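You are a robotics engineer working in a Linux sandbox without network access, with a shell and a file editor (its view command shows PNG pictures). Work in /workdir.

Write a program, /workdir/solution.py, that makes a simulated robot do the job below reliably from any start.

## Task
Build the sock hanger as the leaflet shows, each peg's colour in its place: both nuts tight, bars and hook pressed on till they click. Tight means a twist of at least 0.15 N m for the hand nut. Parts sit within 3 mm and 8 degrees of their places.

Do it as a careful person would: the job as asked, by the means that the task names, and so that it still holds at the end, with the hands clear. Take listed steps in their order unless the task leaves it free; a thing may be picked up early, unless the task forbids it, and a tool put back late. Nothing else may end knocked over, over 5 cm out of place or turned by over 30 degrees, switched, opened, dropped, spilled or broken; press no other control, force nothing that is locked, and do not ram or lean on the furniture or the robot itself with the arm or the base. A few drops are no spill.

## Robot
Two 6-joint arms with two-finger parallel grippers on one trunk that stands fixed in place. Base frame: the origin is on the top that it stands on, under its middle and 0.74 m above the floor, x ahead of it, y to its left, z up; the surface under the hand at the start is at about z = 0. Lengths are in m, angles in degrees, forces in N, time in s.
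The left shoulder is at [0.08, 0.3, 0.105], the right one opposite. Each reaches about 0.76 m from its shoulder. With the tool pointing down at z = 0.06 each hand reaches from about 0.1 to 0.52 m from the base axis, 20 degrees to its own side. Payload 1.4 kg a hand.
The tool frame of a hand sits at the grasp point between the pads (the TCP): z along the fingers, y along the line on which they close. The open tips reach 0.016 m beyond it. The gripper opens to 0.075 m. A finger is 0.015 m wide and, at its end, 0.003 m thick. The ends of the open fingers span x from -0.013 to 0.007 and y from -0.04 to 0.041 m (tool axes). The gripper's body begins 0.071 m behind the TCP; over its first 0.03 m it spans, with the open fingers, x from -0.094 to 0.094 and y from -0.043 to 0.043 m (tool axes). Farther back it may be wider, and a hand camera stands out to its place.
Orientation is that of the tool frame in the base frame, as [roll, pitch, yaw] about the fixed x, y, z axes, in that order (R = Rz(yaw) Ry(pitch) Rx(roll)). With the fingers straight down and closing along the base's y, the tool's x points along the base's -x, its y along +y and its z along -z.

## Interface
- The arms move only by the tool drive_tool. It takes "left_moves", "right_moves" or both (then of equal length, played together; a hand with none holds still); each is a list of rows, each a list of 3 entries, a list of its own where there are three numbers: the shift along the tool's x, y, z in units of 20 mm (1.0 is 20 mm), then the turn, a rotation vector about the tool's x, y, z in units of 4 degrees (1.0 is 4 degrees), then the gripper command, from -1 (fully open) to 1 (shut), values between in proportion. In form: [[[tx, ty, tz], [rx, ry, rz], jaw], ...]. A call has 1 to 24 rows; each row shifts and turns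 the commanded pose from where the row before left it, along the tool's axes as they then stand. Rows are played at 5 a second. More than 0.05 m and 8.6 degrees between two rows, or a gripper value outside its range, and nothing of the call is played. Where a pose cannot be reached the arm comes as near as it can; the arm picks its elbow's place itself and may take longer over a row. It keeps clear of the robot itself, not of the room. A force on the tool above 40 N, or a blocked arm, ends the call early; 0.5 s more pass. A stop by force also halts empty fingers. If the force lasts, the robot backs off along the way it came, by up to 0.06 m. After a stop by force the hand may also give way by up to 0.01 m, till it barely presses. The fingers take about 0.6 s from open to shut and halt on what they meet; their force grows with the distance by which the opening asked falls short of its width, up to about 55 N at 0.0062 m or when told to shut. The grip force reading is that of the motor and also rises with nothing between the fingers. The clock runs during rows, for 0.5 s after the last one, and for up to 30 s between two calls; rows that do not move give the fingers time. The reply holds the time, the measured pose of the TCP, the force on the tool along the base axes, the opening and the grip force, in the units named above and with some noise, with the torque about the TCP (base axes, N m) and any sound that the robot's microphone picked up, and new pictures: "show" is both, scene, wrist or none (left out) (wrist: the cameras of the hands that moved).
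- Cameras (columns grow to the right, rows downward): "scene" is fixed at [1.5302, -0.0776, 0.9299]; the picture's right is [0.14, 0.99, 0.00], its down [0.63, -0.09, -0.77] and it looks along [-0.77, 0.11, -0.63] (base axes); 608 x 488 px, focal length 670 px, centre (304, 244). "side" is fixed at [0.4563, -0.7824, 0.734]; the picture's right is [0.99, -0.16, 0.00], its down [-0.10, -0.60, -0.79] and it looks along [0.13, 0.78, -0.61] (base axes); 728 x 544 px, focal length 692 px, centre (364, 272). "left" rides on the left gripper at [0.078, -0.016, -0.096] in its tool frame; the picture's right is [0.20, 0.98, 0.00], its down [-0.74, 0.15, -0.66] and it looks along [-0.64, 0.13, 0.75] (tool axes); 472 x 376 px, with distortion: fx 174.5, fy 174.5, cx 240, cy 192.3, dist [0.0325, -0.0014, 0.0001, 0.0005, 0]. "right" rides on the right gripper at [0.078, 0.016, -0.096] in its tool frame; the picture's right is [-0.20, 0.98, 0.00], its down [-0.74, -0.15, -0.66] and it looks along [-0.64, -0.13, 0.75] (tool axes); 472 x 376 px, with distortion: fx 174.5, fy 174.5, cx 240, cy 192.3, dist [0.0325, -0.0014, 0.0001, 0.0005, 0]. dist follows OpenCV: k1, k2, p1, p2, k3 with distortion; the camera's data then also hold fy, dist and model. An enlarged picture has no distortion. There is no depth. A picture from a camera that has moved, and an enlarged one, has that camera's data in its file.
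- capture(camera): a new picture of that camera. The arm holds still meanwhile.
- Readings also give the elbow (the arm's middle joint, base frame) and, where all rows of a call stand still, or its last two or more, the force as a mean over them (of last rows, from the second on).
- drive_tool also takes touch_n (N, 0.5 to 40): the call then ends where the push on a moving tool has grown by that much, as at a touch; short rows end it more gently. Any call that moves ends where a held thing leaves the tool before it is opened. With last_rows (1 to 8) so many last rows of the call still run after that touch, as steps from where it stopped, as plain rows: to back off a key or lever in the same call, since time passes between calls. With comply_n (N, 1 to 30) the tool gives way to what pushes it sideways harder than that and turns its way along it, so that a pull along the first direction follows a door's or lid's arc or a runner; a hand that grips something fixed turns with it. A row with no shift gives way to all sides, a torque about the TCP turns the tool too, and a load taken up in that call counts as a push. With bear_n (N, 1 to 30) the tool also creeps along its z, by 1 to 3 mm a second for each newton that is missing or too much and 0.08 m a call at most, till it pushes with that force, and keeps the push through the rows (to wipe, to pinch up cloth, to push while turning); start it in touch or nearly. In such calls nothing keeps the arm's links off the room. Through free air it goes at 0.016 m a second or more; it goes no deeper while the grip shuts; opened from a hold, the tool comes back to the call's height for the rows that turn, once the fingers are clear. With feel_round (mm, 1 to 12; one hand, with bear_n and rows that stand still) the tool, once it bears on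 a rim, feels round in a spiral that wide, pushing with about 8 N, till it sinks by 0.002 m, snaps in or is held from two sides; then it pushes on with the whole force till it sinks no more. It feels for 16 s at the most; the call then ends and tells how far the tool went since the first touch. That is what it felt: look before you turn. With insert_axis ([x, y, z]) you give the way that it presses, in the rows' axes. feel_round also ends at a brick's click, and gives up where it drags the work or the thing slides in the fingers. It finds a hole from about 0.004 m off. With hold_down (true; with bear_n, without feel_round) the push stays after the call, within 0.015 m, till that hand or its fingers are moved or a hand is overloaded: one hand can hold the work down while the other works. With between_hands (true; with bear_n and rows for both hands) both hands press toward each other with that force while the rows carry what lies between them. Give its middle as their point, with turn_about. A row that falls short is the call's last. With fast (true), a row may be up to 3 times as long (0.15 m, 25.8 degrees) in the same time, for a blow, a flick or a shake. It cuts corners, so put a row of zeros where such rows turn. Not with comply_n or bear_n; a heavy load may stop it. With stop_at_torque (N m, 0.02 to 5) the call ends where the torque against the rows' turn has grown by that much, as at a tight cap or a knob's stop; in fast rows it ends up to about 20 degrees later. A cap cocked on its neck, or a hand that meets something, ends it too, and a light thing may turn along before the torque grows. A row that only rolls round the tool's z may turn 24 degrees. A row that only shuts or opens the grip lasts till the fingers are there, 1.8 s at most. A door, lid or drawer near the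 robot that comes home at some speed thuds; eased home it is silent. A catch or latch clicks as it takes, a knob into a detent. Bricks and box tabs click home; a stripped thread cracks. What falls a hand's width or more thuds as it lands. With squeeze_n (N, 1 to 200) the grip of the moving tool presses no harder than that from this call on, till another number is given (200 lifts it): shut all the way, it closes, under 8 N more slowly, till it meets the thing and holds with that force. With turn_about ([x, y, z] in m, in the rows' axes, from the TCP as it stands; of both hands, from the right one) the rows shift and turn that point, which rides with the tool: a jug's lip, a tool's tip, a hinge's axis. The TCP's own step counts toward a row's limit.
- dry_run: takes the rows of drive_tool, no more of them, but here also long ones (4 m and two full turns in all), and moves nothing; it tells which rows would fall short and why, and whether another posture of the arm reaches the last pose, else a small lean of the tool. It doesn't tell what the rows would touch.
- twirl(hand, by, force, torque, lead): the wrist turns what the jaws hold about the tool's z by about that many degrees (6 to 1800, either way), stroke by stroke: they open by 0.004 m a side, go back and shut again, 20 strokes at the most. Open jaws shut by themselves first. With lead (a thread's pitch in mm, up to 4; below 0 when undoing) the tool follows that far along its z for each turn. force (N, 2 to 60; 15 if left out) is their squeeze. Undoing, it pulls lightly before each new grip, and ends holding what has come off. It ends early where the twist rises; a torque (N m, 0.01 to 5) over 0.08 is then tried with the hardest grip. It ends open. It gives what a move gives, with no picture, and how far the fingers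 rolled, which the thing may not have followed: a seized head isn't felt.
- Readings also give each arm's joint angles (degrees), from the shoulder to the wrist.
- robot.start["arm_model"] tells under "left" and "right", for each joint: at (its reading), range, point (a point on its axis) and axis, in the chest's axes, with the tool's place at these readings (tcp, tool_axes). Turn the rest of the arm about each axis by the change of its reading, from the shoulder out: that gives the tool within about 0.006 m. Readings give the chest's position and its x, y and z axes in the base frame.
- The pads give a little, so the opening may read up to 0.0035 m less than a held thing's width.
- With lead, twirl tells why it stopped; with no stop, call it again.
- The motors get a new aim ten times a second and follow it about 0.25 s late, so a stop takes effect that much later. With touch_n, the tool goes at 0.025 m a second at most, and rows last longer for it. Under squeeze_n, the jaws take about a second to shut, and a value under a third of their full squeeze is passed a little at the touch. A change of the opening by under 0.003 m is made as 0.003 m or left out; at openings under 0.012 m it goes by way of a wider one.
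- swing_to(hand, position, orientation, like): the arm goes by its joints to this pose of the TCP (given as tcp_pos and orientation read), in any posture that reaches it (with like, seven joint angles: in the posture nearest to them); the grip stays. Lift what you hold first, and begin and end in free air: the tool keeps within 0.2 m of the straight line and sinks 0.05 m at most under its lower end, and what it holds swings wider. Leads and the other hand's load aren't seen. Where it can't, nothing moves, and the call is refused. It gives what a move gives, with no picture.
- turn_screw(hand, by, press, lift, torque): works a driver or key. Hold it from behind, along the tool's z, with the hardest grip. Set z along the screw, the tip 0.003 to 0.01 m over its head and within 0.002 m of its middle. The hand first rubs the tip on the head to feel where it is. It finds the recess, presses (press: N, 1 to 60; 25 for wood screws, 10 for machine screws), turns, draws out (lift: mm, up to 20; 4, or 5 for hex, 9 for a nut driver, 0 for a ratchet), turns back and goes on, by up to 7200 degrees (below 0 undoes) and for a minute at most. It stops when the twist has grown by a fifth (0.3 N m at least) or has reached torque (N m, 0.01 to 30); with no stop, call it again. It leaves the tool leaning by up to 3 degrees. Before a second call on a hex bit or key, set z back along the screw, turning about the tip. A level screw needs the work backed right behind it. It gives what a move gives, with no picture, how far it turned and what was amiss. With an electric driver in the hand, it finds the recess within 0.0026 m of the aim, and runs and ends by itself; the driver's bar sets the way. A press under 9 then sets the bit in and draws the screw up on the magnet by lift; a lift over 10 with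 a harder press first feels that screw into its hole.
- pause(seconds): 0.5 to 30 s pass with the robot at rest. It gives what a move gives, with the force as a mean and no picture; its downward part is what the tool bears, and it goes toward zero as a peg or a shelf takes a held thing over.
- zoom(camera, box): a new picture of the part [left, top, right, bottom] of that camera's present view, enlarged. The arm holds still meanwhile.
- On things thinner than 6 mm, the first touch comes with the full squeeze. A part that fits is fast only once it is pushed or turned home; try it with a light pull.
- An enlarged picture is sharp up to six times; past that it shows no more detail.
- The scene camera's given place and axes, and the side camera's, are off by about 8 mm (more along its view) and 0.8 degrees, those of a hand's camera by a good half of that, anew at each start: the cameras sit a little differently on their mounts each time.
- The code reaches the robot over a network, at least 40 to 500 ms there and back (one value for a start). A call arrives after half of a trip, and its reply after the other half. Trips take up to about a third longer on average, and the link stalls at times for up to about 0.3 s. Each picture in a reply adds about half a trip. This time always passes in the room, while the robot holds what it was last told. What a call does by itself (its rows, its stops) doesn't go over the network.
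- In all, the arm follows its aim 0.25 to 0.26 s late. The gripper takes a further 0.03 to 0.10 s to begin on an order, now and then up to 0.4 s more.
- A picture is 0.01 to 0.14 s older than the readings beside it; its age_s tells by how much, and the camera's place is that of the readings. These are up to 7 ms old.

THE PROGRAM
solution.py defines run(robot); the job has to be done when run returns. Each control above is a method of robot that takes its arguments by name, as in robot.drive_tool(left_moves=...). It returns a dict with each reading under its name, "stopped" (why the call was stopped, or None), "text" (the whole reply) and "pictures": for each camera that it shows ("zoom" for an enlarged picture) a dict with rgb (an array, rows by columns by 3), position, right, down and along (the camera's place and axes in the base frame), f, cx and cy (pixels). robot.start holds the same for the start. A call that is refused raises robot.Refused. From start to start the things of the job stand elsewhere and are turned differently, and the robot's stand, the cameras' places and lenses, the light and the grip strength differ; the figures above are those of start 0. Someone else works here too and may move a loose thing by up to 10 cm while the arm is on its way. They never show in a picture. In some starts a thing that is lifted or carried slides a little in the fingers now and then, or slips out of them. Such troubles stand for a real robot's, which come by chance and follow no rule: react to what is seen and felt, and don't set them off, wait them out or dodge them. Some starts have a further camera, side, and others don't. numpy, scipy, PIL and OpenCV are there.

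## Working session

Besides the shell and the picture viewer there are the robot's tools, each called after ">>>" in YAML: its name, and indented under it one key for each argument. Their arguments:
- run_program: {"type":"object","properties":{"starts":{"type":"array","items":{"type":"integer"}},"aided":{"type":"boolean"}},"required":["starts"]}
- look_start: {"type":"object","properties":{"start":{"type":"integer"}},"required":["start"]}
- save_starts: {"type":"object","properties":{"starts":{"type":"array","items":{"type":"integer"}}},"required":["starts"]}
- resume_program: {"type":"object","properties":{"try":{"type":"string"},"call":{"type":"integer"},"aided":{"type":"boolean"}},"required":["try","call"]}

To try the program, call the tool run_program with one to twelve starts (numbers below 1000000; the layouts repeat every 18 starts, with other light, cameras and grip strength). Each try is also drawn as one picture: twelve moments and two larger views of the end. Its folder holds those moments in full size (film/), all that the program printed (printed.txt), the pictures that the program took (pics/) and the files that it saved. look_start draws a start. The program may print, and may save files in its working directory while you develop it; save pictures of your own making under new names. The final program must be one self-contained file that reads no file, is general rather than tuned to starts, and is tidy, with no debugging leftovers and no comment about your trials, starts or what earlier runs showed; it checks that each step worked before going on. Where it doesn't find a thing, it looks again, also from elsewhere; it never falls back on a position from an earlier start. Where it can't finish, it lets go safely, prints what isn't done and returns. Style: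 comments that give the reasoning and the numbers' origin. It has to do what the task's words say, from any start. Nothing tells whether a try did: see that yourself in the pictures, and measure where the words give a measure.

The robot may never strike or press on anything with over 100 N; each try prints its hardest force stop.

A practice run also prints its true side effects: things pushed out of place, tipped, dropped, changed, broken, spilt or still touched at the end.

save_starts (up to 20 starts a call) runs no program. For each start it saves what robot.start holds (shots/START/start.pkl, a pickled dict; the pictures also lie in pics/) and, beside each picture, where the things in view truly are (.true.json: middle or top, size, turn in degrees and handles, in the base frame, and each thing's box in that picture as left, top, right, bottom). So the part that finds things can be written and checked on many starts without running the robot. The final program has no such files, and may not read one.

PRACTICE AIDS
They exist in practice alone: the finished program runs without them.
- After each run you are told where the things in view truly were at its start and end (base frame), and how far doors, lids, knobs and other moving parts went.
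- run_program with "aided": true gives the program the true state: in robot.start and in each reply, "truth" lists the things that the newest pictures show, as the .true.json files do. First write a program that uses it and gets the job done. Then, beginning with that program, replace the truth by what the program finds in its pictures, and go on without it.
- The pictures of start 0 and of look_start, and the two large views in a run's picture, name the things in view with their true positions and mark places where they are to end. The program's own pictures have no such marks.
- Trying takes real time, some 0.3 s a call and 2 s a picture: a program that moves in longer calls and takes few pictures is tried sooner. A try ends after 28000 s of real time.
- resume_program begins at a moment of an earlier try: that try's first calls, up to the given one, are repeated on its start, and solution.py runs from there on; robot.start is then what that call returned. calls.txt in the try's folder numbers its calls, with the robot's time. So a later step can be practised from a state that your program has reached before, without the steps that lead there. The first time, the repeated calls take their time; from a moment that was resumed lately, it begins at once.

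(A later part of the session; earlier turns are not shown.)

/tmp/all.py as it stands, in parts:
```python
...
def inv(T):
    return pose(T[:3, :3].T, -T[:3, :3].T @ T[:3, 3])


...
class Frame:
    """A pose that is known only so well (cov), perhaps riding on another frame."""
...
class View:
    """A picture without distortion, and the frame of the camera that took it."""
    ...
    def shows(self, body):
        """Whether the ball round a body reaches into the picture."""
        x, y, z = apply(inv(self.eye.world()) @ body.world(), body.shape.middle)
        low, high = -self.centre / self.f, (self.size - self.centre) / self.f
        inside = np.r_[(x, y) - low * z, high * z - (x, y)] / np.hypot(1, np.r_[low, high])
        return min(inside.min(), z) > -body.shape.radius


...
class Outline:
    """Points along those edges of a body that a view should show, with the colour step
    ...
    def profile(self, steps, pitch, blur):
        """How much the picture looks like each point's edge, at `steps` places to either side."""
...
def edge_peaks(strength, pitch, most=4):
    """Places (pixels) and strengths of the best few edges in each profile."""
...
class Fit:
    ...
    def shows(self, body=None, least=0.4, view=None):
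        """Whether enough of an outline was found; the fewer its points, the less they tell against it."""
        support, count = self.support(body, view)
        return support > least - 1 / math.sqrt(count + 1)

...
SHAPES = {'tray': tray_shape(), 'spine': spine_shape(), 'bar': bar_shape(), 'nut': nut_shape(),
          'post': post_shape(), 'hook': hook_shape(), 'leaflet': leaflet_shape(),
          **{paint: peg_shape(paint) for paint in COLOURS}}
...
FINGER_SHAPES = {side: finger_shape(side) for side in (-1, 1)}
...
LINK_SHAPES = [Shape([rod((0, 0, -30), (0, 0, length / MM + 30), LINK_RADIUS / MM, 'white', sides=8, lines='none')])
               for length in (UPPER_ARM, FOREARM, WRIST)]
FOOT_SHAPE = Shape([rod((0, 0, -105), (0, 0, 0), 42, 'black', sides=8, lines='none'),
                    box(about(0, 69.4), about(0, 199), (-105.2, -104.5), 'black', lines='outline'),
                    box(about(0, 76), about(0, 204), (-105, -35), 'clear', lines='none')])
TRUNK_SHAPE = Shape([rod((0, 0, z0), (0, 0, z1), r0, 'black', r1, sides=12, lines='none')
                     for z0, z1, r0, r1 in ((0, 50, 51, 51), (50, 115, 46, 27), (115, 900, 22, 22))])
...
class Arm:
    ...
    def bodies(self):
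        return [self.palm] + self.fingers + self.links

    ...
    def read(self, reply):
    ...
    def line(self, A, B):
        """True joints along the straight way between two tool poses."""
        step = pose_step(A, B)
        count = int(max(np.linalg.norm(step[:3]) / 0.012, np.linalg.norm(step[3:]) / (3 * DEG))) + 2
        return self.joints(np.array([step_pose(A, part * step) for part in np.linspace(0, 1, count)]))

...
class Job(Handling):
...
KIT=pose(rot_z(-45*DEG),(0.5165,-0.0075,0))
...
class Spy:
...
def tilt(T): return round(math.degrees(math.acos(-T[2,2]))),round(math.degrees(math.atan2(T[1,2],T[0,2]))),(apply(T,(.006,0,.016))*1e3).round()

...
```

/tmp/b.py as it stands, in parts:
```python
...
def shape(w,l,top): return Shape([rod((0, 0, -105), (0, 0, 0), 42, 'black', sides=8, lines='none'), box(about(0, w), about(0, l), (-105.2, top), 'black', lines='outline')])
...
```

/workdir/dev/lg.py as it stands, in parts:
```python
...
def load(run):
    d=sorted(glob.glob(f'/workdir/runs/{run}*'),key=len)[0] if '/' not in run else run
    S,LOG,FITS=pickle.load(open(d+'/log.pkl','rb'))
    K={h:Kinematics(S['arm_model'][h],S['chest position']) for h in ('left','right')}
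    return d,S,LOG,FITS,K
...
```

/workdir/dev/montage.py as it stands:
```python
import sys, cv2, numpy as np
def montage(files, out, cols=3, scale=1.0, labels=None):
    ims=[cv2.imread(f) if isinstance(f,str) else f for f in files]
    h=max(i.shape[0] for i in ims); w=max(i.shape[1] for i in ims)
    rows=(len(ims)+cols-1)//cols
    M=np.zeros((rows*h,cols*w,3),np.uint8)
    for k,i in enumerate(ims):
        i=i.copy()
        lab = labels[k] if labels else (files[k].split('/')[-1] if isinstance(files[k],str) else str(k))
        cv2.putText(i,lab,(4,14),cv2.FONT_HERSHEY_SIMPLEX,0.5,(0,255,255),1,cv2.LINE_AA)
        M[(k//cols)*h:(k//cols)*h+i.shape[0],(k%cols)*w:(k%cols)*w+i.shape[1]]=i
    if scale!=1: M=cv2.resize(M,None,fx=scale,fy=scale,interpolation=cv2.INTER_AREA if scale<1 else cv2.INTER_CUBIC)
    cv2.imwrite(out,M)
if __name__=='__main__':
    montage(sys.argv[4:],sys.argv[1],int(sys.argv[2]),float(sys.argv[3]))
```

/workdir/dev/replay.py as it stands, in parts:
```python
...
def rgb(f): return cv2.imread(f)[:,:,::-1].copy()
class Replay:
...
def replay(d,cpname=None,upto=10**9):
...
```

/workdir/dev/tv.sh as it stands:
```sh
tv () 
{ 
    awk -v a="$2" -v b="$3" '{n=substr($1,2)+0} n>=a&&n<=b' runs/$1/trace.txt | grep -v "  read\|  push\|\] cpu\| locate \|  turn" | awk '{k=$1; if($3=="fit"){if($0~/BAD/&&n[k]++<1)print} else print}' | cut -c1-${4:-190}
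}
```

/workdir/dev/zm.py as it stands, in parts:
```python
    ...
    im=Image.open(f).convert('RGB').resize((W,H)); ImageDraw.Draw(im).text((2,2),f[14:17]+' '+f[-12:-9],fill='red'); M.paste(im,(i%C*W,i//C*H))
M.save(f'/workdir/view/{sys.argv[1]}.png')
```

View /workdir/view/m105.png

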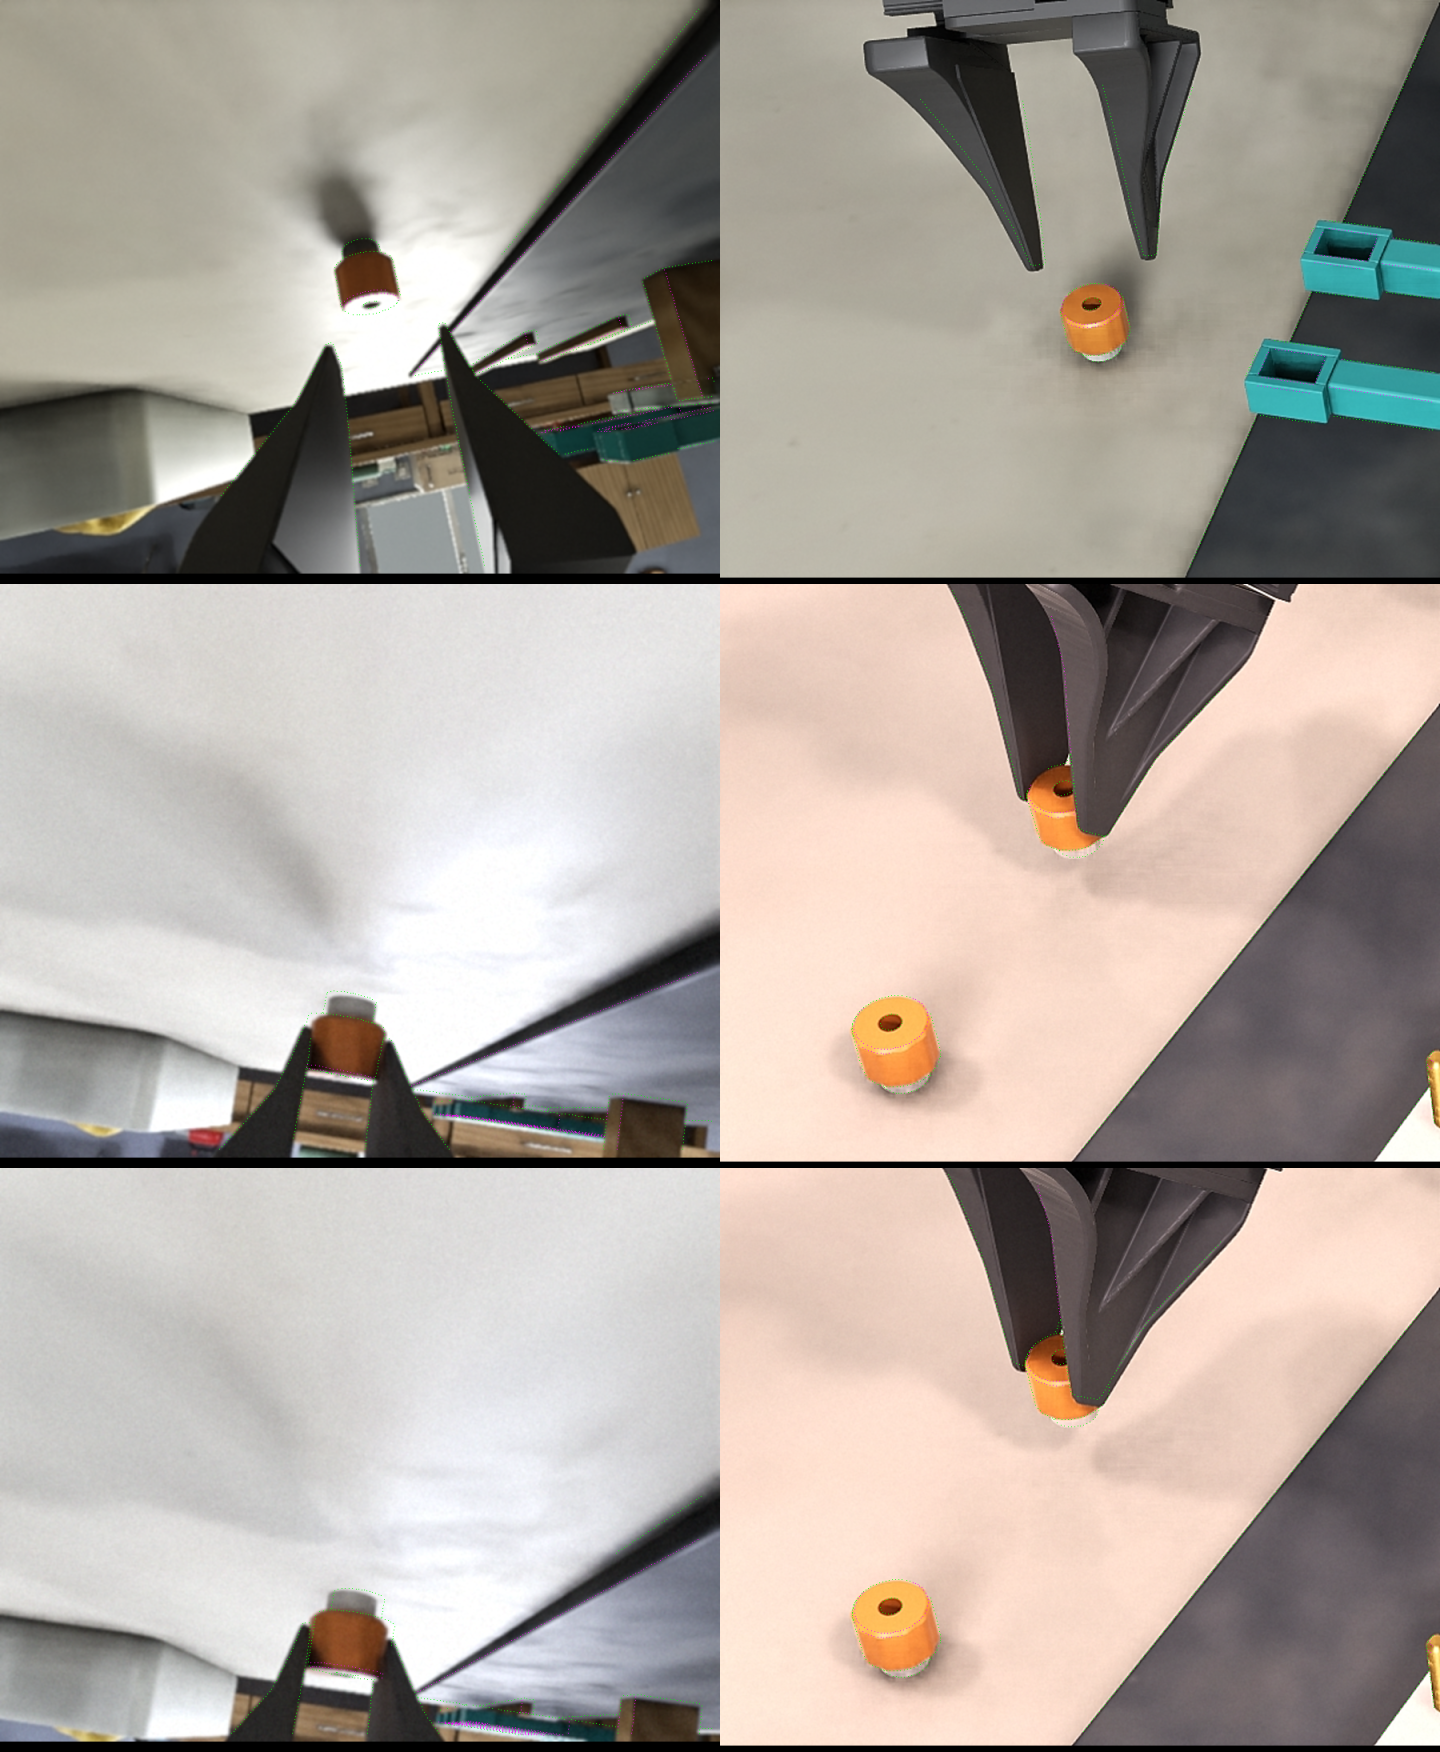

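```bash
cd /workdir && cat dev/refit.py; cat src/50_things.py | sed -n 1,132p; grep -n "def look" -A32 src/75_finding.py | sed -n 1,80p
```

```text
"""Rebuilds a logged fit with a held part, at its priors."""
exec(open('/workdir/dev/replay.py').read())
_R={}
def rebuild(run,k):
    if run not in _R:
        _R.clear(); r=Replay(run); _R[run]=(r,Job(Spy(r)))
    r,c=_R[run]; F=r.fits[k]; st=F['strayed'].reshape(-1,6)
    side=F['free'][0][0]; hand=Frame(F['arms'][side][1],spread(2,0.4),name=side)
    frames=[]; fi=li=pa=0; tray=spine=None
    tcp=hand.T[:3,3]
    held=min((SHAPES[b[0]].gap(apply(inv(b[1]),tcp[None]),0.1)[0],i) for i,b in enumerate(F['bodies']) if b[3] and b[0] in KIT_LIST[1:])[1]
    for i,(name,T,fitted,free) in enumerate(F['bodies']):
        par=ROOM
        if name=='palm': sh=c.arms[pa].palm.shape; par=hand if c.arms[pa].side==side else ROOM; pa+=1
        elif name=='finger': sh=FINGER_SHAPES[(-1,1)[fi%2]]; par=hand if c.arms[fi//2].side==side else ROOM; fi+=1
        elif name=='link': sh=LINK_SHAPES[li%len(LINK_SHAPES)]; li+=1
        elif name=='foot': sh=FOOT_SHAPE
        elif name=='trunk': sh=TRUNK_SHAPE
        else:
            sh=SHAPES[name]
            par=hand if i==held else ROOM if name in('tray','leaflet') else spine if spine is not None and name!='spine' and T[2,3]>0.08 else tray
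        f=Frame(inv(par.world())@T,None,par,sh,name); f.fitted,f.isfree=fitted,free; frames.append(f)
        if name=='tray': tray=f
        if name=='spine': spine=f
    views=[]; free=[hand]
    for j,(call,pic,eye) in enumerate(F['views']):
        own=np.linalg.norm(eye[:3,3]-tcp)<0.2
        e=Frame(inv(hand.T)@eye,None,hand) if own else Frame(eye,spread((0.6,0.6,2),0.04))
        views.append(View(dict(pic,rgb=rgb(r.files[call])),e))
    for name,T,sd in F['free'][1:]:
        free.append(next(f for f in [v.eye for v in views]+frames if f.name==name and np.allclose(f.world(),T,atol=1e-7)))
    for f,s in zip(free,st): f.T=f.T@inv(step_pose(np.eye(4),s))
    part=frames[held]
    for f in free:
        if f is spine: f.cov=spine_doubt(part)
        elif f is tray: f.cov=spread((0.2,0.2,1.4),0.05)
        elif f.cov is None: f.cov=spread(0.2,(0.1,0.1,0.25))
    return views,[f for f in frames if f.fitted],frames,free,part
def in_hand(part,prior):
    """Change of the part at the TCP, in tool axes."""
    return pose_step(np.eye(4),part.T@inv(prior))*MMD


# ---------------------------------------------------------------- the things and the hand

# All sizes are in mm, measured on enlarged pictures. In the frames of the tray (the mat with
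# its wooden holders) and of the spine, x runs along the spine, from the racks to the rails.
SPINE_TOP, MAT_TOP, RACK_TOP, RAIL_TOP = 88, 8, 76, 20
TENONS, STUD, SPINE_EYE, BAR_EYE, BAR_END, BEAM = (80, 135), 38, 170.1, 81.8, 94.7, 14
TENON_HEIGHT, STUD_HEIGHT, PLATE, COLUMN_TOP, POST_TOP = 10, 24, 7, 46, 59
PEG_LENGTH, PEG_HEAD, NUT_HEIGHT = 58, 15, 22
RACK_ROWS, RACK_PITCH = (-228, -272), 46
COLOURS = ('blue', 'yellow', 'red')  # the pegs go by these names


def eye(x, y, z, wall, paint):
    return [box(x, (y[0], y[0] + wall), z, paint, 0.7), box(x, (y[1] - wall, y[1]), z, paint, 0.7),
            box((x[0], x[0] + wall), y, z, paint, 0.7), box((x[1] - wall, x[1]), y, z, paint, 0.7)]


def hole(x, z, radius):
    return rod((x, 0, z - 0.1), (x, 0, z + 0.02), radius, 'hole', lines='outline')


def tray_shape():
    solids = [box(about(0, 740), about(0, 255), (-3, MAT_TOP), 'mat', 3.5),
              box((-600, 470), (-450, 190), (-5, 0), 'table', lines='none')]
    for side in (-1, 1):
        block = about(side * 107.5, 16.2)
        solids += [box(block, about(0, 40.2), (MAT_TOP, SPINE_TOP - BEAM), 'wood', 0.5),
                   box(block, (10.35, 20.1), (71, 84), 'wood', 0.5), box(block, (-20.1, -10.35), (71, 84), 'wood', 0.5),
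                   box((211.7, 358), about(side * 45, 10.6), (MAT_TOP, RAIL_TOP), 'wood', 0.5)]
        solids += [box(about(x, 20), (side * 118, side * 109.8), (MAT_TOP, 74), 'wood', 0.5) for x in RACK_ROWS]
    return Shape(solids + [box(about(x, 20.2), about(0, 236), (68, RACK_TOP), 'wood', 0.5) for x in RACK_ROWS])


def spine_shape():
    solids = [box(about(0, 323), about(0, 20.6), (-BEAM, 0), 'white', 1.9)]
    for side in (-1, 1):
        solids += eye(about(side * SPINE_EYE, 19.4), about(0, 25.4), (-BEAM, 0), 3.7, 'white')
        x = side * STUD
        solids += [rod((x, 0, 0), (x, 0, 22.2), 2.9, 'brass'), rod((x, 0, 22.2), (x, 0, STUD_HEIGHT), 2.9, 'brass', 2)]
        for x in side * np.array(TENONS):
            solids += [box(about(x, 8), about(0, 8), (-1, 8), 'white', lines='outline'),
                       taper(about(x, 8), about(0, 8), 8, about(x, 6.3), about(0, 6.3), TENON_HEIGHT, 'white')]
    return Shape(solids)


def bar_shape():
    solids = [box(about(0, 12.9), about(0, 140), (0, BEAM), 'teal', 1.6),
              box(about(0, 17), about(0, 16.3), (0, BEAM), 'teal', 0.7)]
    for side in (-1, 1):
        solids += eye(about(0, 19.7), about(side * BAR_EYE, 25.7), (0, BEAM), 4, 'teal')
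    return Shape(solids)


def peg_shape(paint):
    widths = [(17.3, 0), (17.3, 16.7), (11.4, 34.8), (13.15, 42.2), (7.65, PEG_LENGTH)]
    return Shape([box(about(0, 13.7), about(0, 23.6), (0, PEG_HEAD), paint, 1.8)] +
                 [taper(about(0, 10.3), about(0, w0), -z0, about(0, 10.3), about(0, w1), -z1, paint)
                  for (w0, z0), (w1, z1) in zip(widths, widths[1:])])


def nut_shape():
    return Shape([rod((0, 0, 0), (0, 0, 7), 7.1, 'steel'), rod((0, 0, 7), (0, 0, 21), 11, 'orange', sides=24),
                  rod((0, 0, 21), (0, 0, NUT_HEIGHT), 11, 'orange', 10.2, sides=24), hole(0, NUT_HEIGHT, 3)])


def post_shape():
    return Shape([box(about(0, 100), about(0, 22.2), (0, PLATE), 'grey', 0.5),
                  rod((0, 0, PLATE), (0, 0, COLUMN_TOP), 7.5, 'grey'), rod((0, 0, COLUMN_TOP), (0, 0, 57.5), 5, 'grey'),
                  rod((0, 0, 57.5), (0, 0, POST_TOP), 5, 'grey', 4.1), hole(-STUD, PLATE, 3.4), hole(STUD, PLATE, 3.4)])


def hook_shape():
    bend = [(19.2 * math.cos(a), 0, 58.4 + 19.2 * math.sin(a)) for a in np.linspace(239.5, -21, 11) * DEG]
    wire = [(0, 0, 20.5), (0, 0, 33.2)] + bend
    return Shape([rod((0, 0, 0), (0, 0, 20.5), 11, 'white')] +
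                 [rod(a, b, 4, 'white', sides=12, lines='outline') for a, b in zip(wire, wire[1:])])


# The leaflet's frame lies under the middle of its front edge, with y to the reader.
LEAFLET_WIDTH, LEAFLET_SLOPE, LEAFLET_DEPTH, BOARD = 423, 301, 191, 3
LEAFLET_BOARD = pose(rot_x(30 * DEG), (0, 0, 4 * MM))


def leaflet_shape():
    board = box(about(0, LEAFLET_WIDTH), (-BOARD, 0), (0, LEAFLET_SLOPE), 'paper')
    return Shape([Solid(*np.split(apply(LEAFLET_BOARD, board.corners), 2), 'paper', lines='outline'),
                  box(about(0, 420), (-LEAFLET_DEPTH, -3), (0, 4), 'paper', lines='outline'),
                  *(taper(about(x, 3), (-182, -4), 4, about(x, 3), about(-117, 3), 196, 'paper', 'none') for x in (-130, 130))])


SHAPES = {'tray': tray_shape(), 'spine': spine_shape(), 'bar': bar_shape(), 'nut': nut_shape(),
          'post': post_shape(), 'hook': hook_shape(), 'leaflet': leaflet_shape(),
          **{paint: peg_shape(paint) for paint in COLOURS}}
SKINS = {name: shape.skin(0.03 if name == 'leaflet' else 0.008) for name, shape in SHAPES.items() if name != 'tray'}

# Sections of a finger along the tool's z: z, both ends in x, inner and outer face from the pad.
FINGER = [(13, -5.2, 6, 0.1, 2.1), (11, -7.3, 6.4, 0.2, 2.4), (-3, -19.8, 6.4, 0.4, 4.6),
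          (-17, -32.5, 6.6, 1.2, 7.7), (-31, -44.5, 6.5, 2, 13.9), (-45, -61.6, 7, 3.3, 19.6),
          (-58, -95, 5, 4, 28), (-69, -95, 5, 4, 28)]
TIP, FULL_OPENING = 16, 75 * MM  # the tips touch things a little beyond where they are seen to end


def finger_shape(side):
    rings = [np.array(oblong((x0, x1), (side * y0, side * y1), z)) * MM for z, x0, x1, y0, y1 in FINGER]
    return Shape([Solid(a, b, 'black', lines='outline' if b[0, 2] > -50 * MM else 'none')
                  for a, b in zip(rings, rings[1:])])


def palm_shape(mount):
    """The gripper's body, and the camera on its stalk: a 20 mm cube just behind the lens."""
    cube = box(about(0, 21), about(0, 21), about(-15.5, 21), 'black').corners
    return Shape([box((-95, 7), about(0, 90), (-88, -67), 'black', lines='none'),
                  rod((-44, 0, -88), (-44, 0, -195), 28.2, 'black', lines='outline'),
                  rod((-20, 0, -116), apply(mount, cube.mean(0)) / MM, 6, 'clear', sides=4, lines='none'),
                  Solid(*np.split(apply(mount, cube), 2), 'clear', lines='none')])


FINGER_SHAPES = {side: finger_shape(side) for side in (-1, 1)}
FINGER_SKINS = {side: np.r_[FINGER_SHAPES[side].skin(11 * MM),
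                            np.array([(x, side * y, TIP) for x in (-5, 6) for y in (0, 3)]) * MM] for side in (-1, 1)}

# The arm's three links and its foot as round bars, and the post between the arms.
LINK_RADIUS = 0.046
LINK_SHAPES = [Shape([rod((0, 0, -30), (0, 0, length / MM + 30), LINK_RADIUS / MM, 'white', sides=8, lines='none')])
               for length in (UPPER_ARM, FOREARM, WRIST)]
FOOT_SHAPE = Shape([rod((0, 0, -105), (0, 0, 0), 42, 'black', sides=8, lines='none'),
                    box(about(0, 69.4), about(0, 199), (-105.2, -104.5), 'black', lines='outline'),
                    box(about(0, 76), about(0, 204), (-105, -35), 'clear', lines='none')])
TRUNK_SHAPE = Shape([rod((0, 0, z0), (0, 0, z1), r0, 'black', r1, sides=12, lines='none')
                     for z0, z1, r0, r1 in ((0, 50, 51, 51), (50, 115, 46, 27), (115, 900, 22, 22))])
160:    def look(self, arm, region, free=(), witness=None, cameras=1, pressed=False, attempts=4):
161-        """Fits the hand and the free things to its camera's view of a region, and to the views of
162-        the fixed cameras that show most of the `witness`: the one lacks depth, the others detail."""
163-        fixed = [] if witness is None else sorted(self.fixed, key=lambda camera: -self.sight(camera, witness))[:cameras]
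164-        steady = [] if pressed else self.kit()
165-        bodies = [thing for thing in self.things if thing in steady or set(thing.chain()) & set(free)]
166-        shots = [(camera, np.r_[region, apply(witness.world(), witness.shape.corners)]) for camera in fixed]
167-        return self.fit([(arm.camera, region)] + shots, list(free), bodies, attempts)
168-
169:    def lookout(self, arm, point, earlier=()):
170-        """A pose of the hand, well clear of things, from which its camera sees a point past the
171-        fingers; if it can be, from another side than from the `earlier` places."""
172-        outward = math.atan2(*(point - arm.kin.base)[1::-1])
173-        best, others = (-math.inf, None), [body for body in self.scene() if body not in arm.bodies()]
174-        for turn, tilt, distance in itertools.product((0, -30, 30, -60, 60), (0, 15, 30, 45, 60), (0.25, 0.33, 0.42, 0.55)):
175-            rot = pointing(outward + turn * DEG, tilt * DEG)
176-            sight = rot @ rot_y(-17 * DEG)[:, 2]  # the middle of what the hand leaves free of the picture
177-            place = point - distance * sight
178-            T = pose(rot, place - rot @ arm.camera.frame.T[:3, 3])
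179-            joints = arm.joints(T)[None]
180-            if arm.kin.margin(joints) < 8 * DEG:
181-                continue
182-            hidden = first_hits(others, place, unit(cube(point, 0.015) - place))[0] < distance - 0.04
183-            again = sum(max(0, sight @ unit(point - other)) ** 12 for other in earlier)
184-            merit = -8 * distance - abs(turn) / 100 - 4 * hidden.mean() - 4 * again
185-            if merit > best[0] and self.gaps(arm, joints, 0.03, self.other(arm).bodies(), reach=0.04).min() > 0.035:
186-                best = (merit, T)
187-        return best
188-
189-    # --- the tray and the leaflet
190-
191-    def standing_places(self, clues, face, size, counts, most):
192-        """The likeliest poses of a big thing that stands on the table within the arms' reach and
193-        turns an oblong face to the camera."""
194-        points, weights = patch(*size, counts)
195-        points, clues = apply(face, points), [clues]
196-        grid = np.meshgrid(np.arange(0.1, 0.8, 0.03), np.arange(-0.6, 0.7, 0.03), np.arange(0, 360, 8) * DEG)
197-        x, y, yaw = np.reshape(grid, (3, -1))
198-        Ts = poses(turns(2, yaw), np.c_[x, y, 0 * x])
199-        Ts = Ts[np.sum((Ts @ face)[:, :3, 2] * unit(clues[0].view.eye.world()[:3, 3] - Ts[:, :3, 3]), 1) > 0.15]
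200-        for size in (1, 0.6, 0.3):
201-            best = Ts[np.argsort(-merits(clues, Ts, points, weights))[:300]]
--
240:    def look_across(self):
241-        """Takes the left hand to a place from where it sees the leaflet's page; the tray calibrates it there."""
242-        left = self.arms[0]
243-        self.travel(left, ACROSS, 0.02)
244-        self.keep(self.fit([(left.camera, None)], [], self.kit()))
245-        return [left.camera] + self.fixed
246-
247-    def pin_to_robot(self):
248-        """The fixed cameras' places are told to some 2 cm. The arms' feet, whose places are
249-        exact, show by how much they, and with them the tray, have to be shifted."""
250-        robot = Frame(shift(*self.tray.T[:2, 3]), standing(20, 0.8))
251-        feet = [Frame(inv(robot.T) @ arm.foot.T, None, robot, FOOT_SHAPE) for arm in self.arms]
252-        scene = self.things + feet + [body for arm in self.arms for body in arm.bodies()]
253-        for camera in self.fixed:
254-            view = self.snap(camera, cube(self.arms[0].foot.T[:3, 3] * (1, 1, 0), (0.09, 0.15, 0.02)))
255-            fit = Fit([view], feet, scene, [robot]).solve(24)
256-            say('pin', *fit.support(), fit.strayed() * MMD)
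257-            support, count = fit.support()
258-            if support > 0.68 and count >= 20:  # a foot shows some 0.9 of its outline; slid along itself, it still finds 0.6
259-                break
260-            fit.undo()
261-        for frame in self.things + [camera.frame for camera in self.fixed]:
262-            frame.T = fit.priors[0] @ inv(robot.T) @ frame.T
263-
264-    def read_colours(self, camera):
265-        """The pegs' colours for each group of eyes, from the leaflet's view from above."""
266-        spots = [apply(self.leaflet.T @ PAGE, [(np.array(eye) * PLAN_SCALE + PLAN_MIDDLE + (dx, dy)).tolist() + [0]
267-                                               for eye in eyes for dx in (-1, 1) for dy in (-2, 2)] * np.full(3, MM))
268-                 for eyes in EYES]
269-        view = self.snap(camera, np.concatenate([cube(spot, 0.02) for spot in np.concatenate(spots)]))
270-        seen = [view.colours(points, 0.8) for points in spots]
271-        unlike = {order: [np.median(paint_distance(features, PAINTS.index(paint))) for features, paint in zip(seen, order)]
272-                  for order in itertools.permutations(COLOURS)}
```

```bash
cd /workdir && export OMP_NUM_THREADS=1 OPENBLAS_NUM_THREADS=1; cat > /tmp/tab.py <<'E'
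exec(open('/workdir/dev/replay.py').read())
rows=[]
for d in sorted(glob.glob('runs/059_*')+glob.glob('runs/060_*')):
    S,log,fits=pickle.load(open(d+'/log.pkl','rb'))
    last=None
    for k,F in enumerate(fits):
        if not F['free'] or F['free'][0][0] not in('left','right') or not F['arms']: continue
        side=F['free'][0][0]; T=inv(KIT)@F['arms'][side][1]
        if T[1,3]>-0.15 or T[2,3]>0.07: continue
        call=F['views'][0][0]
        if call==last: continue
        last=call
        h=[(s,n,F['bodies'][i][0]) for (cl,i),(s,n) in F['sup'].items() if cl==call]
        n=sum(x[1] for x in h)
        if not n or np.linalg.norm(F['views'][0][2][:3,3]-F['arms'][side][1][:3,3])>.2: continue
        tr=[x for x in h if x[2]=='tray']
        rows.append((sum(s*n for s,n,_ in h)/n,n,tr[0][0] if tr else 0,tr[0][1] if tr else 0,d[5:],k,side,tilt(T)[:2]))
rows.sort()
print(len(rows),np.percentile([r[0] for r in rows],[0,5,10,25,50,75]))
for r in rows[:32]: print('%.2f/%d tray %.2f/%d'%r[:4],*r[4:])
hs=np.array([r[7][1] for r in rows]); s=np.array([r[0] for r in rows])
for lo in range(-60,180,20):
    m=(hs>=lo)&(hs<lo+20)
    if m.any(): print(lo,m.sum(),s[m].mean().round(2),s[m].min().round(2))
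E
python3 /tmp/tab.py
```

```text
174 [0.14 0.39 0.42 0.53 0.72 0.78]
0.14/220 tray 0.08/86 060_start16 264 right (42, 32)
0.21/109 tray 0.22/51 060_start15 168 left (45, -10)
0.31/109 tray 0.16/37 060_start12 137 left (46, -10)
0.31/108 tray 0.14/37 060_start12 139 left (46, -10)
0.32/111 tray 0.16/43 060_start15 149 left (47, -9)
0.32/108 tray 0.16/37 060_start12 138 left (46, -10)
0.35/118 tray 0.16/43 060_start15 138 left (47, -9)
0.36/110 tray 0.31/39 060_start17 140 left (47, -5)
0.39/28 tray 0.00/0 059_start10 543 left (3, -28)
0.40/253 tray 0.55/85 059_start5 144 right (50, 35)
0.40/113 tray 0.33/40 060_start17 128 left (47, -5)
0.40/105 tray 0.35/48 060_start15 179 left (45, -10)
0.41/234 tray 0.37/116 060_start16 235 right (46, 22)
0.41/103 tray 0.51/35 060_start12 121 left (47, -10)
0.41/110 tray 0.33/39 060_start17 139 left (47, -5)
0.41/205 tray 0.44/93 060_start15 206 left (54, -19)
0.42/112 tray 0.16/43 060_start15 150 left (47, -9)
0.42/188 tray 0.27/115 060_start17 233 right (43, 17)
0.42/253 tray 0.56/86 059_start5 145 right (50, 35)
0.42/233 tray 0.42/118 060_start16 234 right (46, 22)
0.43/185 tray 0.32/114 060_start17 234 right (43, 17)
0.44/103 tray 0.50/36 060_start12 132 left (47, -10)
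0.44/180 tray 0.31/108 060_start17 381 right (43, 24)
0.45/178 tray 0.31/107 060_start17 382 right (43, 24)
0.46/106 tray 0.49/35 060_start12 133 left (47, -10)
0.47/179 tray 0.57/76 060_start12 143 left (51, -10)
0.47/199 tray 0.84/55 059_start11 144 right (49, 23)
0.48/224 tray 0.34/95 060_start17 213 right (46, 30)
0.48/180 tray 0.58/76 060_start12 144 left (51, -10)
0.48/110 tray 0.22/41 060_start18 136 left (47, 0)
0.49/202 tray 0.76/55 059_start9 145 right (49, 24)
0.49/206 tray 0.71/56 059_start9 144 right (49, 24)
-40 13 0.7 0.39
-20 58 0.59 0.21
0 15 0.66 0.42
20 36 0.62 0.14
40 7 0.76 0.51
60 6 0.83 0.77
80 7 0.72 0.67
100 19 0.76 0.62
120 6 0.83 0.77
140 4 0.83 0.75
```

```bash
cd /workdir && export OMP_NUM_THREADS=1 OPENBLAS_NUM_THREADS=1; cat > /tmp/ov2.py <<'E'
import sys
exec(open('/workdir/dev/replay.py').read())
ims=[]
for spec in sys.argv[2:]:
    run,k=spec.split(':'); k=int(k)
    r=Replay(run); c=Job(Spy(r))
    F=r.fits[k]; bodies=[]; fi=0; li=0; pa=0
    for name,T,fitted,free in F['bodies']:
        if name=='palm': sh=c.arms[pa].palm.shape; pa+=1
        elif name=='finger': sh=FINGER_SHAPES[(-1,1)[fi%2]]; fi+=1
        elif name=='link': sh=LINK_SHAPES[li%len(LINK_SHAPES)]; li+=1
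        elif name=='foot': sh=FOOT_SHAPE
        elif name=='trunk': sh=TRUNK_SHAPE
        elif name in SHAPES: sh=SHAPES[name]
        else: continue
        bodies.append((Frame(T,shape=sh,name=name),fitted))
    call,pic,eye=F['views'][0]
    v=View(dict(pic,rgb=rgb(r.files[call])),Frame(eye))
    sc=3; im=cv2.resize(v.rgb[:,:,::-1].copy(),None,fx=sc,fy=sc,interpolation=cv2.INTER_CUBIC)
    scene=[b for b,f in bodies if v.shows(b)]
    for b,f in bodies:
        if not (f or b.name=='finger') or not v.shows(b): continue
        o=Outline(v,b,scene,6)
        if not len(o.local): continue
        place,st=edge_peaks(o.profile(8,1.0,.9),1.0)
        for i,((u,w),pl) in enumerate(zip(o.start,o.plain)):
            if not pl: continue
            hit=((np.abs(place[i])<1.5)&(st[i]>.02)).any()
            p=(int((u+.5)*sc),int((w+.5)*sc)); cv2.circle(im,p,2,(0,255,0) if hit else (0,0,255),-1)
            if st[i,0]>0: q=(np.array([u,w])+.5+place[i,0]*o.normal[i])*sc; cv2.line(im,p,(int(q[0]),int(q[1])),(255,128,0),1)
    print(spec,v.size,v.f,F['strayed'][:6]*MMD,[round(x,1) for x in F['free'][0][2]*MMD])
    ims.append(cv2.resize(im[im.shape[0]//3:],(1400,740),interpolation=cv2.INTER_AREA))
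cv2.imwrite(f'view/{sys.argv[1]}.png',np.vstack(ims))
E
python3 /tmp/ov2.py m106 060_start17:233 060_start12:137
```

```text
060_start17:233 [472 376] 237.4 [-2.   -1.03  0.79  0.38 -0.34  0.49] [np.float64(0.3), np.float64(0.2), np.float64(0.4), np.float64(0.1), np.float64(0.1), np.float64(0.1)]
060_start12:137 [472 376] 312.0 [ 0.98 -0.41  0.3   0.01 -0.11  0.43] [np.float64(0.5), np.float64(0.3), np.float64(0.6), np.float64(0.1), np.float64(0.1), np.float64(0.1)]
```

View /workdir/view/m106.png

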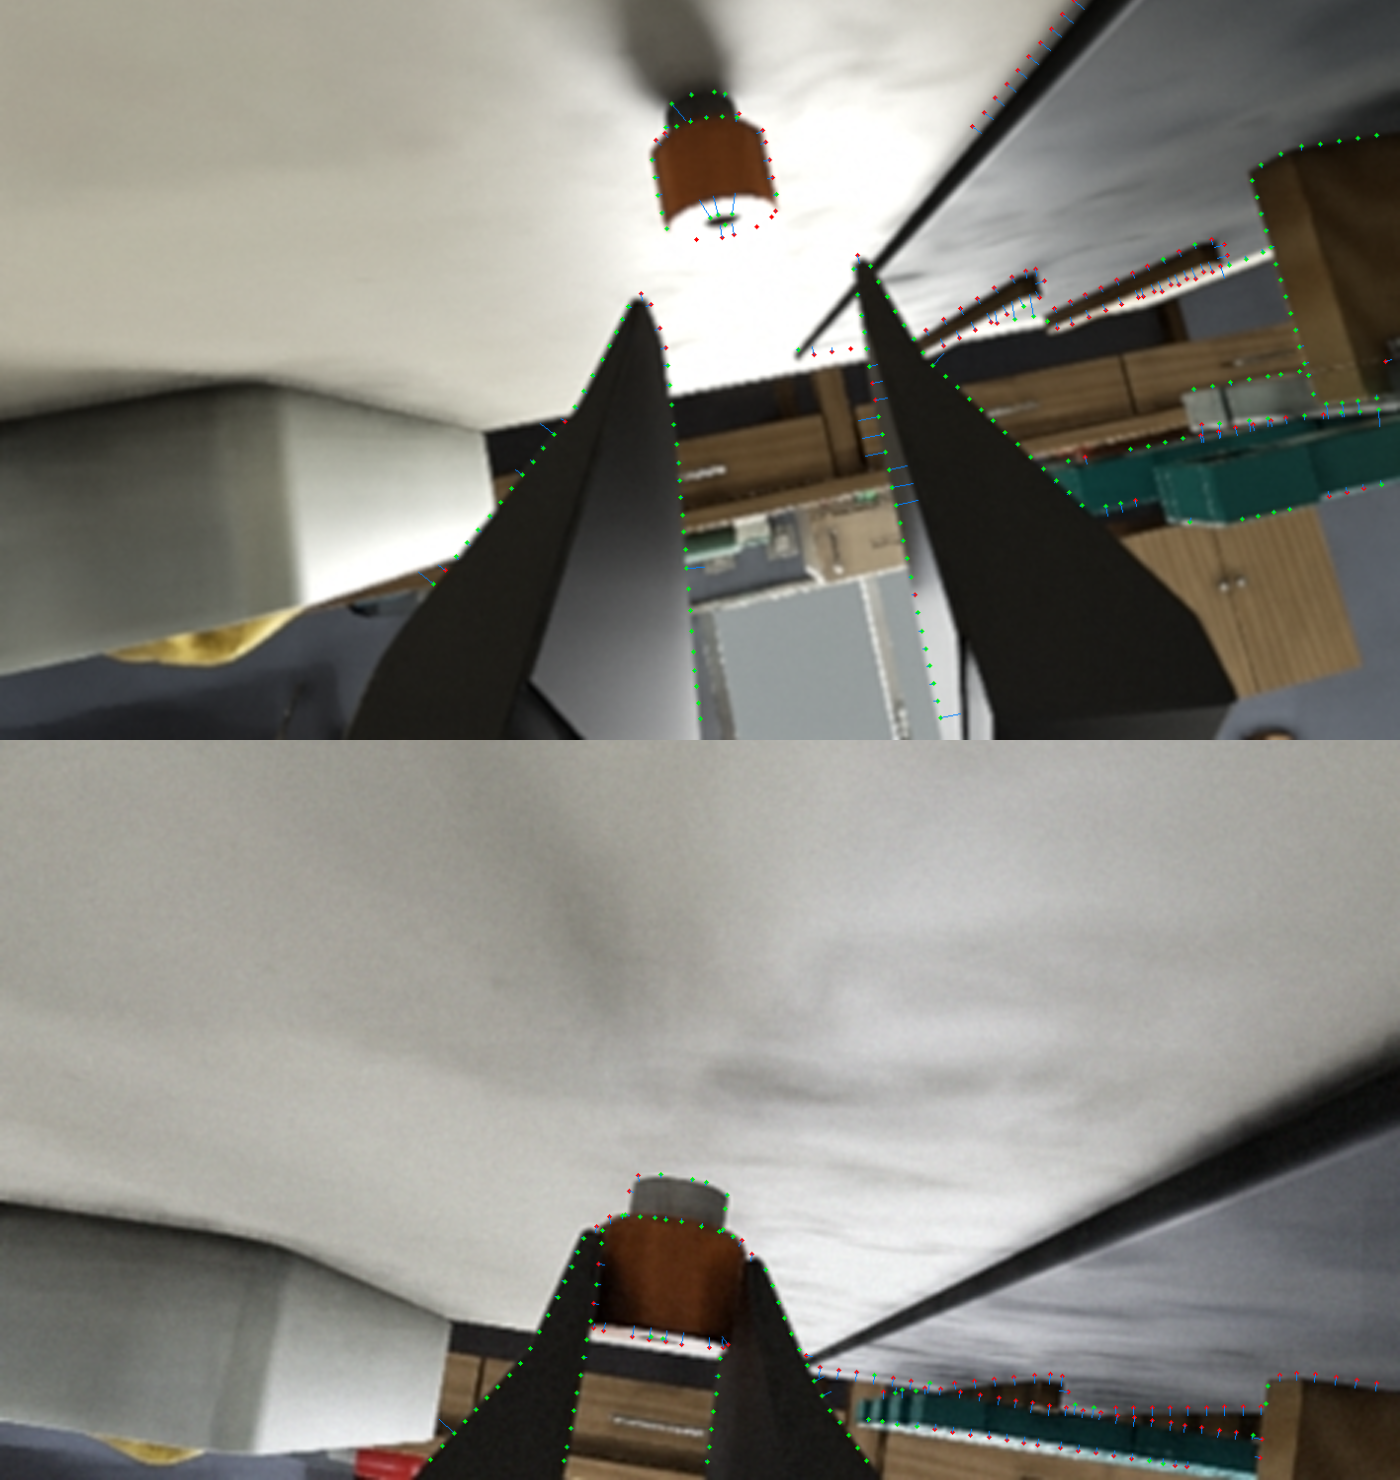

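```bash
cd /workdir && source dev/tv.sh; tv 060_start593456 0 60 | grep -v "fit .* \(blue\|yellow\|red\|bar\|post\|hook\|nut\):" | tail -40; echo; grep -n "checkpoint over" runs/060_start28/trace.txt; awk '/checkpoint over/{f=1} f' runs/060_start28/trace.txt | grep -v " fit .* leaflet:.*cpu0.[01]$" | cut -c1-190 | head -70
```

```text
[49 76s] leaflet 0.56
[49 76s] plan leaflet 3.7 83 [('left', [-88.0, -178.0, -0.0], (74, 18), 49), ('left', [-728.0, 211.0, 0.0], (74, 70), 95)]
[49 76s] noroute [-178.52  -20.75   72.01  206.8   -40.59  -87.1 ] {}
[49 76s] noroute [-87.95  19.83  75.43   7.56 -53.37  -5.36] {'leaflet20': 26.3, 'trunk22': 25.8}
[49 76s] route cpu 17.4
[49 76s] TROUBLE no free way for the left arm
[50 76s] fit 444 0.08/59 BAD[0.08] leaflet:34.6,10.7(0.08/59) cpu0.1
[50 76s] leaflet 0.56
[50 76s] plan leaflet 4.1 101 [('left', [-88.0, -178.0, -0.0], (71, 19), 40), ('left', [-728.0, 211.0, 0.0], (71, 71), 94)]
[50 76s] noroute [-178.52  -20.75   72.01  206.8   -40.59  -87.1 ] {}
[50 76s] noroute [-87.93  22.21  69.1   16.34 -54.27  -9.26] {'leaflet20': 25.1, 'trunk22': 24.1}
[50 76s] route cpu 17.3
[50 76s] TROUBLE no free way for the left arm
[51 76s] fit 520 0.23/81 BAD[0.23] leaflet:25.4,5.4(0.23/81) cpu0.0
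[51 76s] leaflet 0.56
[51 76s] Traceback (most recent call last):
  File "solution.py", line 3082, in main
    try: stages(c)
         ~~~~~~^^^
  File "solution.py", line 3077, in stages
    if n not in skip: t=time.process_time(); f(); checkpoint(c,n); say('cpu',round(time.process_time()-t))
                                             ~^^
  File "solution.py", line 2777, in park_leaflet
    self.move_leaflet(self.parking())
    ~~~~~~~~~~~~~~~~~^^^^^^^^^^^^^^^^
  File "solution.py", line 2760, in move_leaflet
    raise Trouble('the leaflet could not be moved')
<run_path>.Trouble: the leaflet could not be moved

[51 76s] checkpoint fail
[51 76s] plan leaflet 1.9 54 [('left', [-88.0, -178.0, -0.0], (74, 18), 53), ('left', [-84.0, -177.0, 0.0], (74, 18), 40)]
[51 76s] noroute [-178.52  -20.75   72.01  206.8   -40.59  -87.1 ] {}
[51 76s] noroute [-90.02  16.88  79.19   7.41 -55.38  -6.16] {'leaflet20': 26.3, 'trunk22': 12.5}
[51 76s] route cpu 18.0
[51 76s] TROUBLE no free way for the left arm
[52 76s] fit 581 0.38/66 BAD[0.38] leaflet:25.9,8.7(0.38/66) cpu0.1
[52 76s] leaflet 0.56
[52 76s] noroute [-178.52  -20.75   72.01  206.8   -40.59  -87.1 ] {}
[52 76s] noroute [ -6. -25.  75.  76.   0.   0.] {}
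[52 76s] route cpu 9.4

888:[1032 1486s] checkpoint over
[1032 1486s] checkpoint over
[1032 1486s] cpu 1
[1032 1486s] plan leaflet 1.0 56 [('left', [-723.0, 213.0, 0.0], (71, 73), 103), ('left', [-75.0, -167.0, 0.0], (71, 6), 55)]
[1035 1490s] leaflet [-729.36  218.38    0.     -0.      0.     61.15]
[1041 1498s] fit 481 0.86/296 left:0.1,0.1 cam:0.2,0.0 leaflet:14.5,4.0(0.75/126) cpu0.2
[1041 1498s] leaflet [-726.55  234.87   32.45    1.46   -1.23   57.16]
[1041 1498s] route cpu 6.1
[1045 1518s] fit 482 0.87/908 left:0.1,0.0 cam:0.6,0.0 leaflet:1.1,1.2(0.31/99) cpu0.3
[1045 1518s] leaflet [ -65.79 -170.57   62.28   -1.22   -1.3    -9.79]
[1046 1518s] fit 483 0.88/884 left:0.1,0.0 cam:0.5,0.0 leaflet:13.4,5.7(0.24/89) cpu0.3
[1046 1518s] leaflet [ -69.63 -160.82   70.45    0.81    3.15   -8.3 ]
[1047 1520s] STOPPED drive_tool stopped in row 2 (left hand): the force on the tool changed by as much as was asked; the commanded pose now lies on the row's line, as far along as the tool g
[1049 1522s] STOPPED drive_tool stopped in row 2 (left hand): the force on the tool changed by as much as was asked; the commanded pose now lies on the row's line, as far along as the tool g
[1051 1524s] STOPPED drive_tool stopped in row 2 (left hand): the force on the tool changed by as much as was asked; the commanded pose now lies on the row's line, as far along as the tool g
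[1053 1526s] STOPPED drive_tool stopped in row 2 (left hand): the force on the tool changed by as much as was asked; the commanded pose now lies on the row's line, as far along as the tool g
[1055 1528s] STOPPED drive_tool stopped in row 2 (left hand): the force on the tool changed by as much as was asked; the commanded pose now lies on the row's line, as far along as the tool g
[1057 1530s] STOPPED drive_tool stopped in row 2 (left hand): the force on the tool changed by as much as was asked; the commanded pose now lies on the row's line, as far along as the tool g
[1060 1534s] TROUBLE the leaflet is not seen in the hand
[1061 1534s] leaflet 0.55
[1061 1534s] plan leaflet 1.0 38 [('left', [-76.0, -179.0, 24.0], (72, -2), 64), ('left', [-75.0, -167.0, 0.0], (74, 4), 62)]
[1064 1540s] fit 554 0.81/1020 BAD[0.85, 0.28] left:2.8,0.5 cam:0.4,0.0 leaflet:1.7,1.1(0.18/151) cpu0.3
[1067 1543s] fit 555 0.82/1022 BAD[0.85, 0.27] x5 left:2.6,0.5 cam:0.3,0.0 leaflet:17.2,0.9(0.22/153) cpu1.5
[1067 1543s] leaflet [ -81.67 -181.     23.5    -1.35    1.77  -11.03]
[1068 1543s] fit 556 0.85/955 cam:0.4,0.0 leaflet:1.4,1.2(0.12/86) cpu0.3
[1068 1543s] leaflet [ -81.56 -179.59   23.47   -1.33    1.78   -9.85]
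[1068 1543s] TROUBLE the leaflet is not where it was
[1069 1543s] leaflet 0.55
[1069 1543s] plan leaflet 1.2 56 [('left', [-76.0, -179.0, 24.0], (72, -2), 66), ('left', [-75.0, -167.0, 0.0], (74, 4), 64)]
[1072 1550s] fit 627 0.81/1020 BAD[0.85, 0.23] left:0.8,0.1 cam:0.4,0.0 leaflet:1.4,0.8(0.16/152) cpu0.3
[1075 1553s] fit 628 0.81/1021 BAD[0.85, 0.27] x5 left:0.4,0.1 cam:0.4,0.0 leaflet:1.2,0.8(0.19/152) cpu1.6
[1075 1553s] leaflet [ -81.67 -181.     23.5    -1.35    1.77  -11.03]
[1076 1553s] fit 629 0.85/955 cam:0.4,0.0 leaflet:1.3,1.0(0.11/87) cpu0.3
[1076 1553s] leaflet [ -81.37 -179.78   23.47   -1.33    1.78  -10.03]
[1076 1553s] TROUBLE the leaflet is not where it was
[1077 1553s] leaflet 0.55
[1077 1553s] plan leaflet 1.3 60 [('left', [-76.0, -179.0, 24.0], (69, 0), 61), ('left', [-75.0, -167.0, 0.0], (71, 6), 58)]
[1080 1561s] fit 700 0.81/1017 BAD[0.85, 0.22] left:0.8,0.1 cam:0.4,0.0 leaflet:1.5,1.2(0.15/147) cpu0.4
[1083 1564s] fit 701 0.81/1017 BAD[0.85, 0.22] x5 left:0.7,0.1 cam:0.4,0.0 leaflet:1.4,1.4(0.16/147) cpu1.1
[1083 1564s] leaflet [ -81.67 -181.     23.5    -1.35    1.77  -11.03]
[1084 1564s] fit 702 0.84/955 cam:0.4,0.0 leaflet:1.3,0.3(0.10/88) cpu0.3
[1084 1564s] leaflet [ -80.6  -180.36   23.45   -1.34    1.77  -10.71]
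[1084 1564s] TROUBLE the leaflet is not where it was
[1085 1564s] leaflet 0.55
[1085 1564s] plan leaflet 1.3 60 [('left', [-76.0, -179.0, 24.0], (72, -2), 62), ('left', [-75.0, -167.0, 0.0], (74, 4), 59)]
[1088 1571s] fit 773 0.81/1021 BAD[0.85, 0.25] left:1.4,0.2 cam:0.4,0.0 leaflet:1.7,1.3(0.17/151) cpu0.4
[1091 1574s] fit 774 0.81/1019 BAD[0.85, 0.2] x5 left:6.3,0.9 cam:0.3,0.0 leaflet:17.9,0.9(0.18/150) cpu1.5
[1091 1574s] leaflet [ -81.67 -181.     23.5    -1.35    1.77  -11.03]
[1092 1574s] fit 775 0.85/956 cam:0.5,0.0 leaflet:2.0,0.3(0.10/88) cpu0.4
[1092 1574s] leaflet [ -79.73 -180.46   23.43   -1.34    1.77  -10.77]
[1092 1574s] TROUBLE the leaflet is not where it was
[1093 1574s] leaflet 0.55
[1093 1574s] plan leaflet 1.3 68 [('left', [-76.0, -179.0, 24.0], (67, 2), 52), ('left', [-75.0, -167.0, 0.0], (69, 7), 48)]
[1096 1582s] fit 846 0.82/1013 BAD[0.85, 0.29] left:1.6,0.3 cam:0.4,0.0 leaflet:1.4,1.0(0.19/144) cpu0.3
[1099 1584s] fit 847 0.82/1014 BAD[0.85, 0.31] x5 left:1.6,0.3 cam:0.5,0.0 leaflet:1.3,1.1(0.20/144) cpu1.7
[1099 1584s] leaflet [ -81.67 -181.     23.5    -1.35    1.77  -11.03]
[1100 1584s] fit 848 0.85/957 cam:0.4,0.0 leaflet:1.0,0.9(0.16/88) cpu0.3
[1100 1584s] leaflet [ -81.92 -179.98   23.49   -1.33    1.78  -10.1 ]
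[1100 1584s] TROUBLE the leaflet is not where it was
[1101 1584s] leaflet 0.55
[1101 1584s] ):
  File "solution.py", line 3082, in main
    try: stages(c)
         ~~~~~~^^^
  File "solution.py", line 3077, in stages
    if n not in skip: t=time.process_time(); f(); checkpoint(c,n); say('cpu',round(time.process_time()-t))
                                             ~^^
  File "solution.py", line 2782, in return_leaflet
    self.move_leaflet([self.leaflet_home, self.leaflet_home @ shift(y=-0.09) @ straighter @ shift(y=0.09)])
    ~~~~~~~~~~~~~~~~~^^^^^^^^^^^^^^^^^^^^^^^^^^^^^^^^^^^^^^^^^^^^^^^^^^^^^^^^^^^^^^^^^^^^^^^^^^^^^^^^^^^^^^
  File "solution.py", line 2760, in move_leaflet
```

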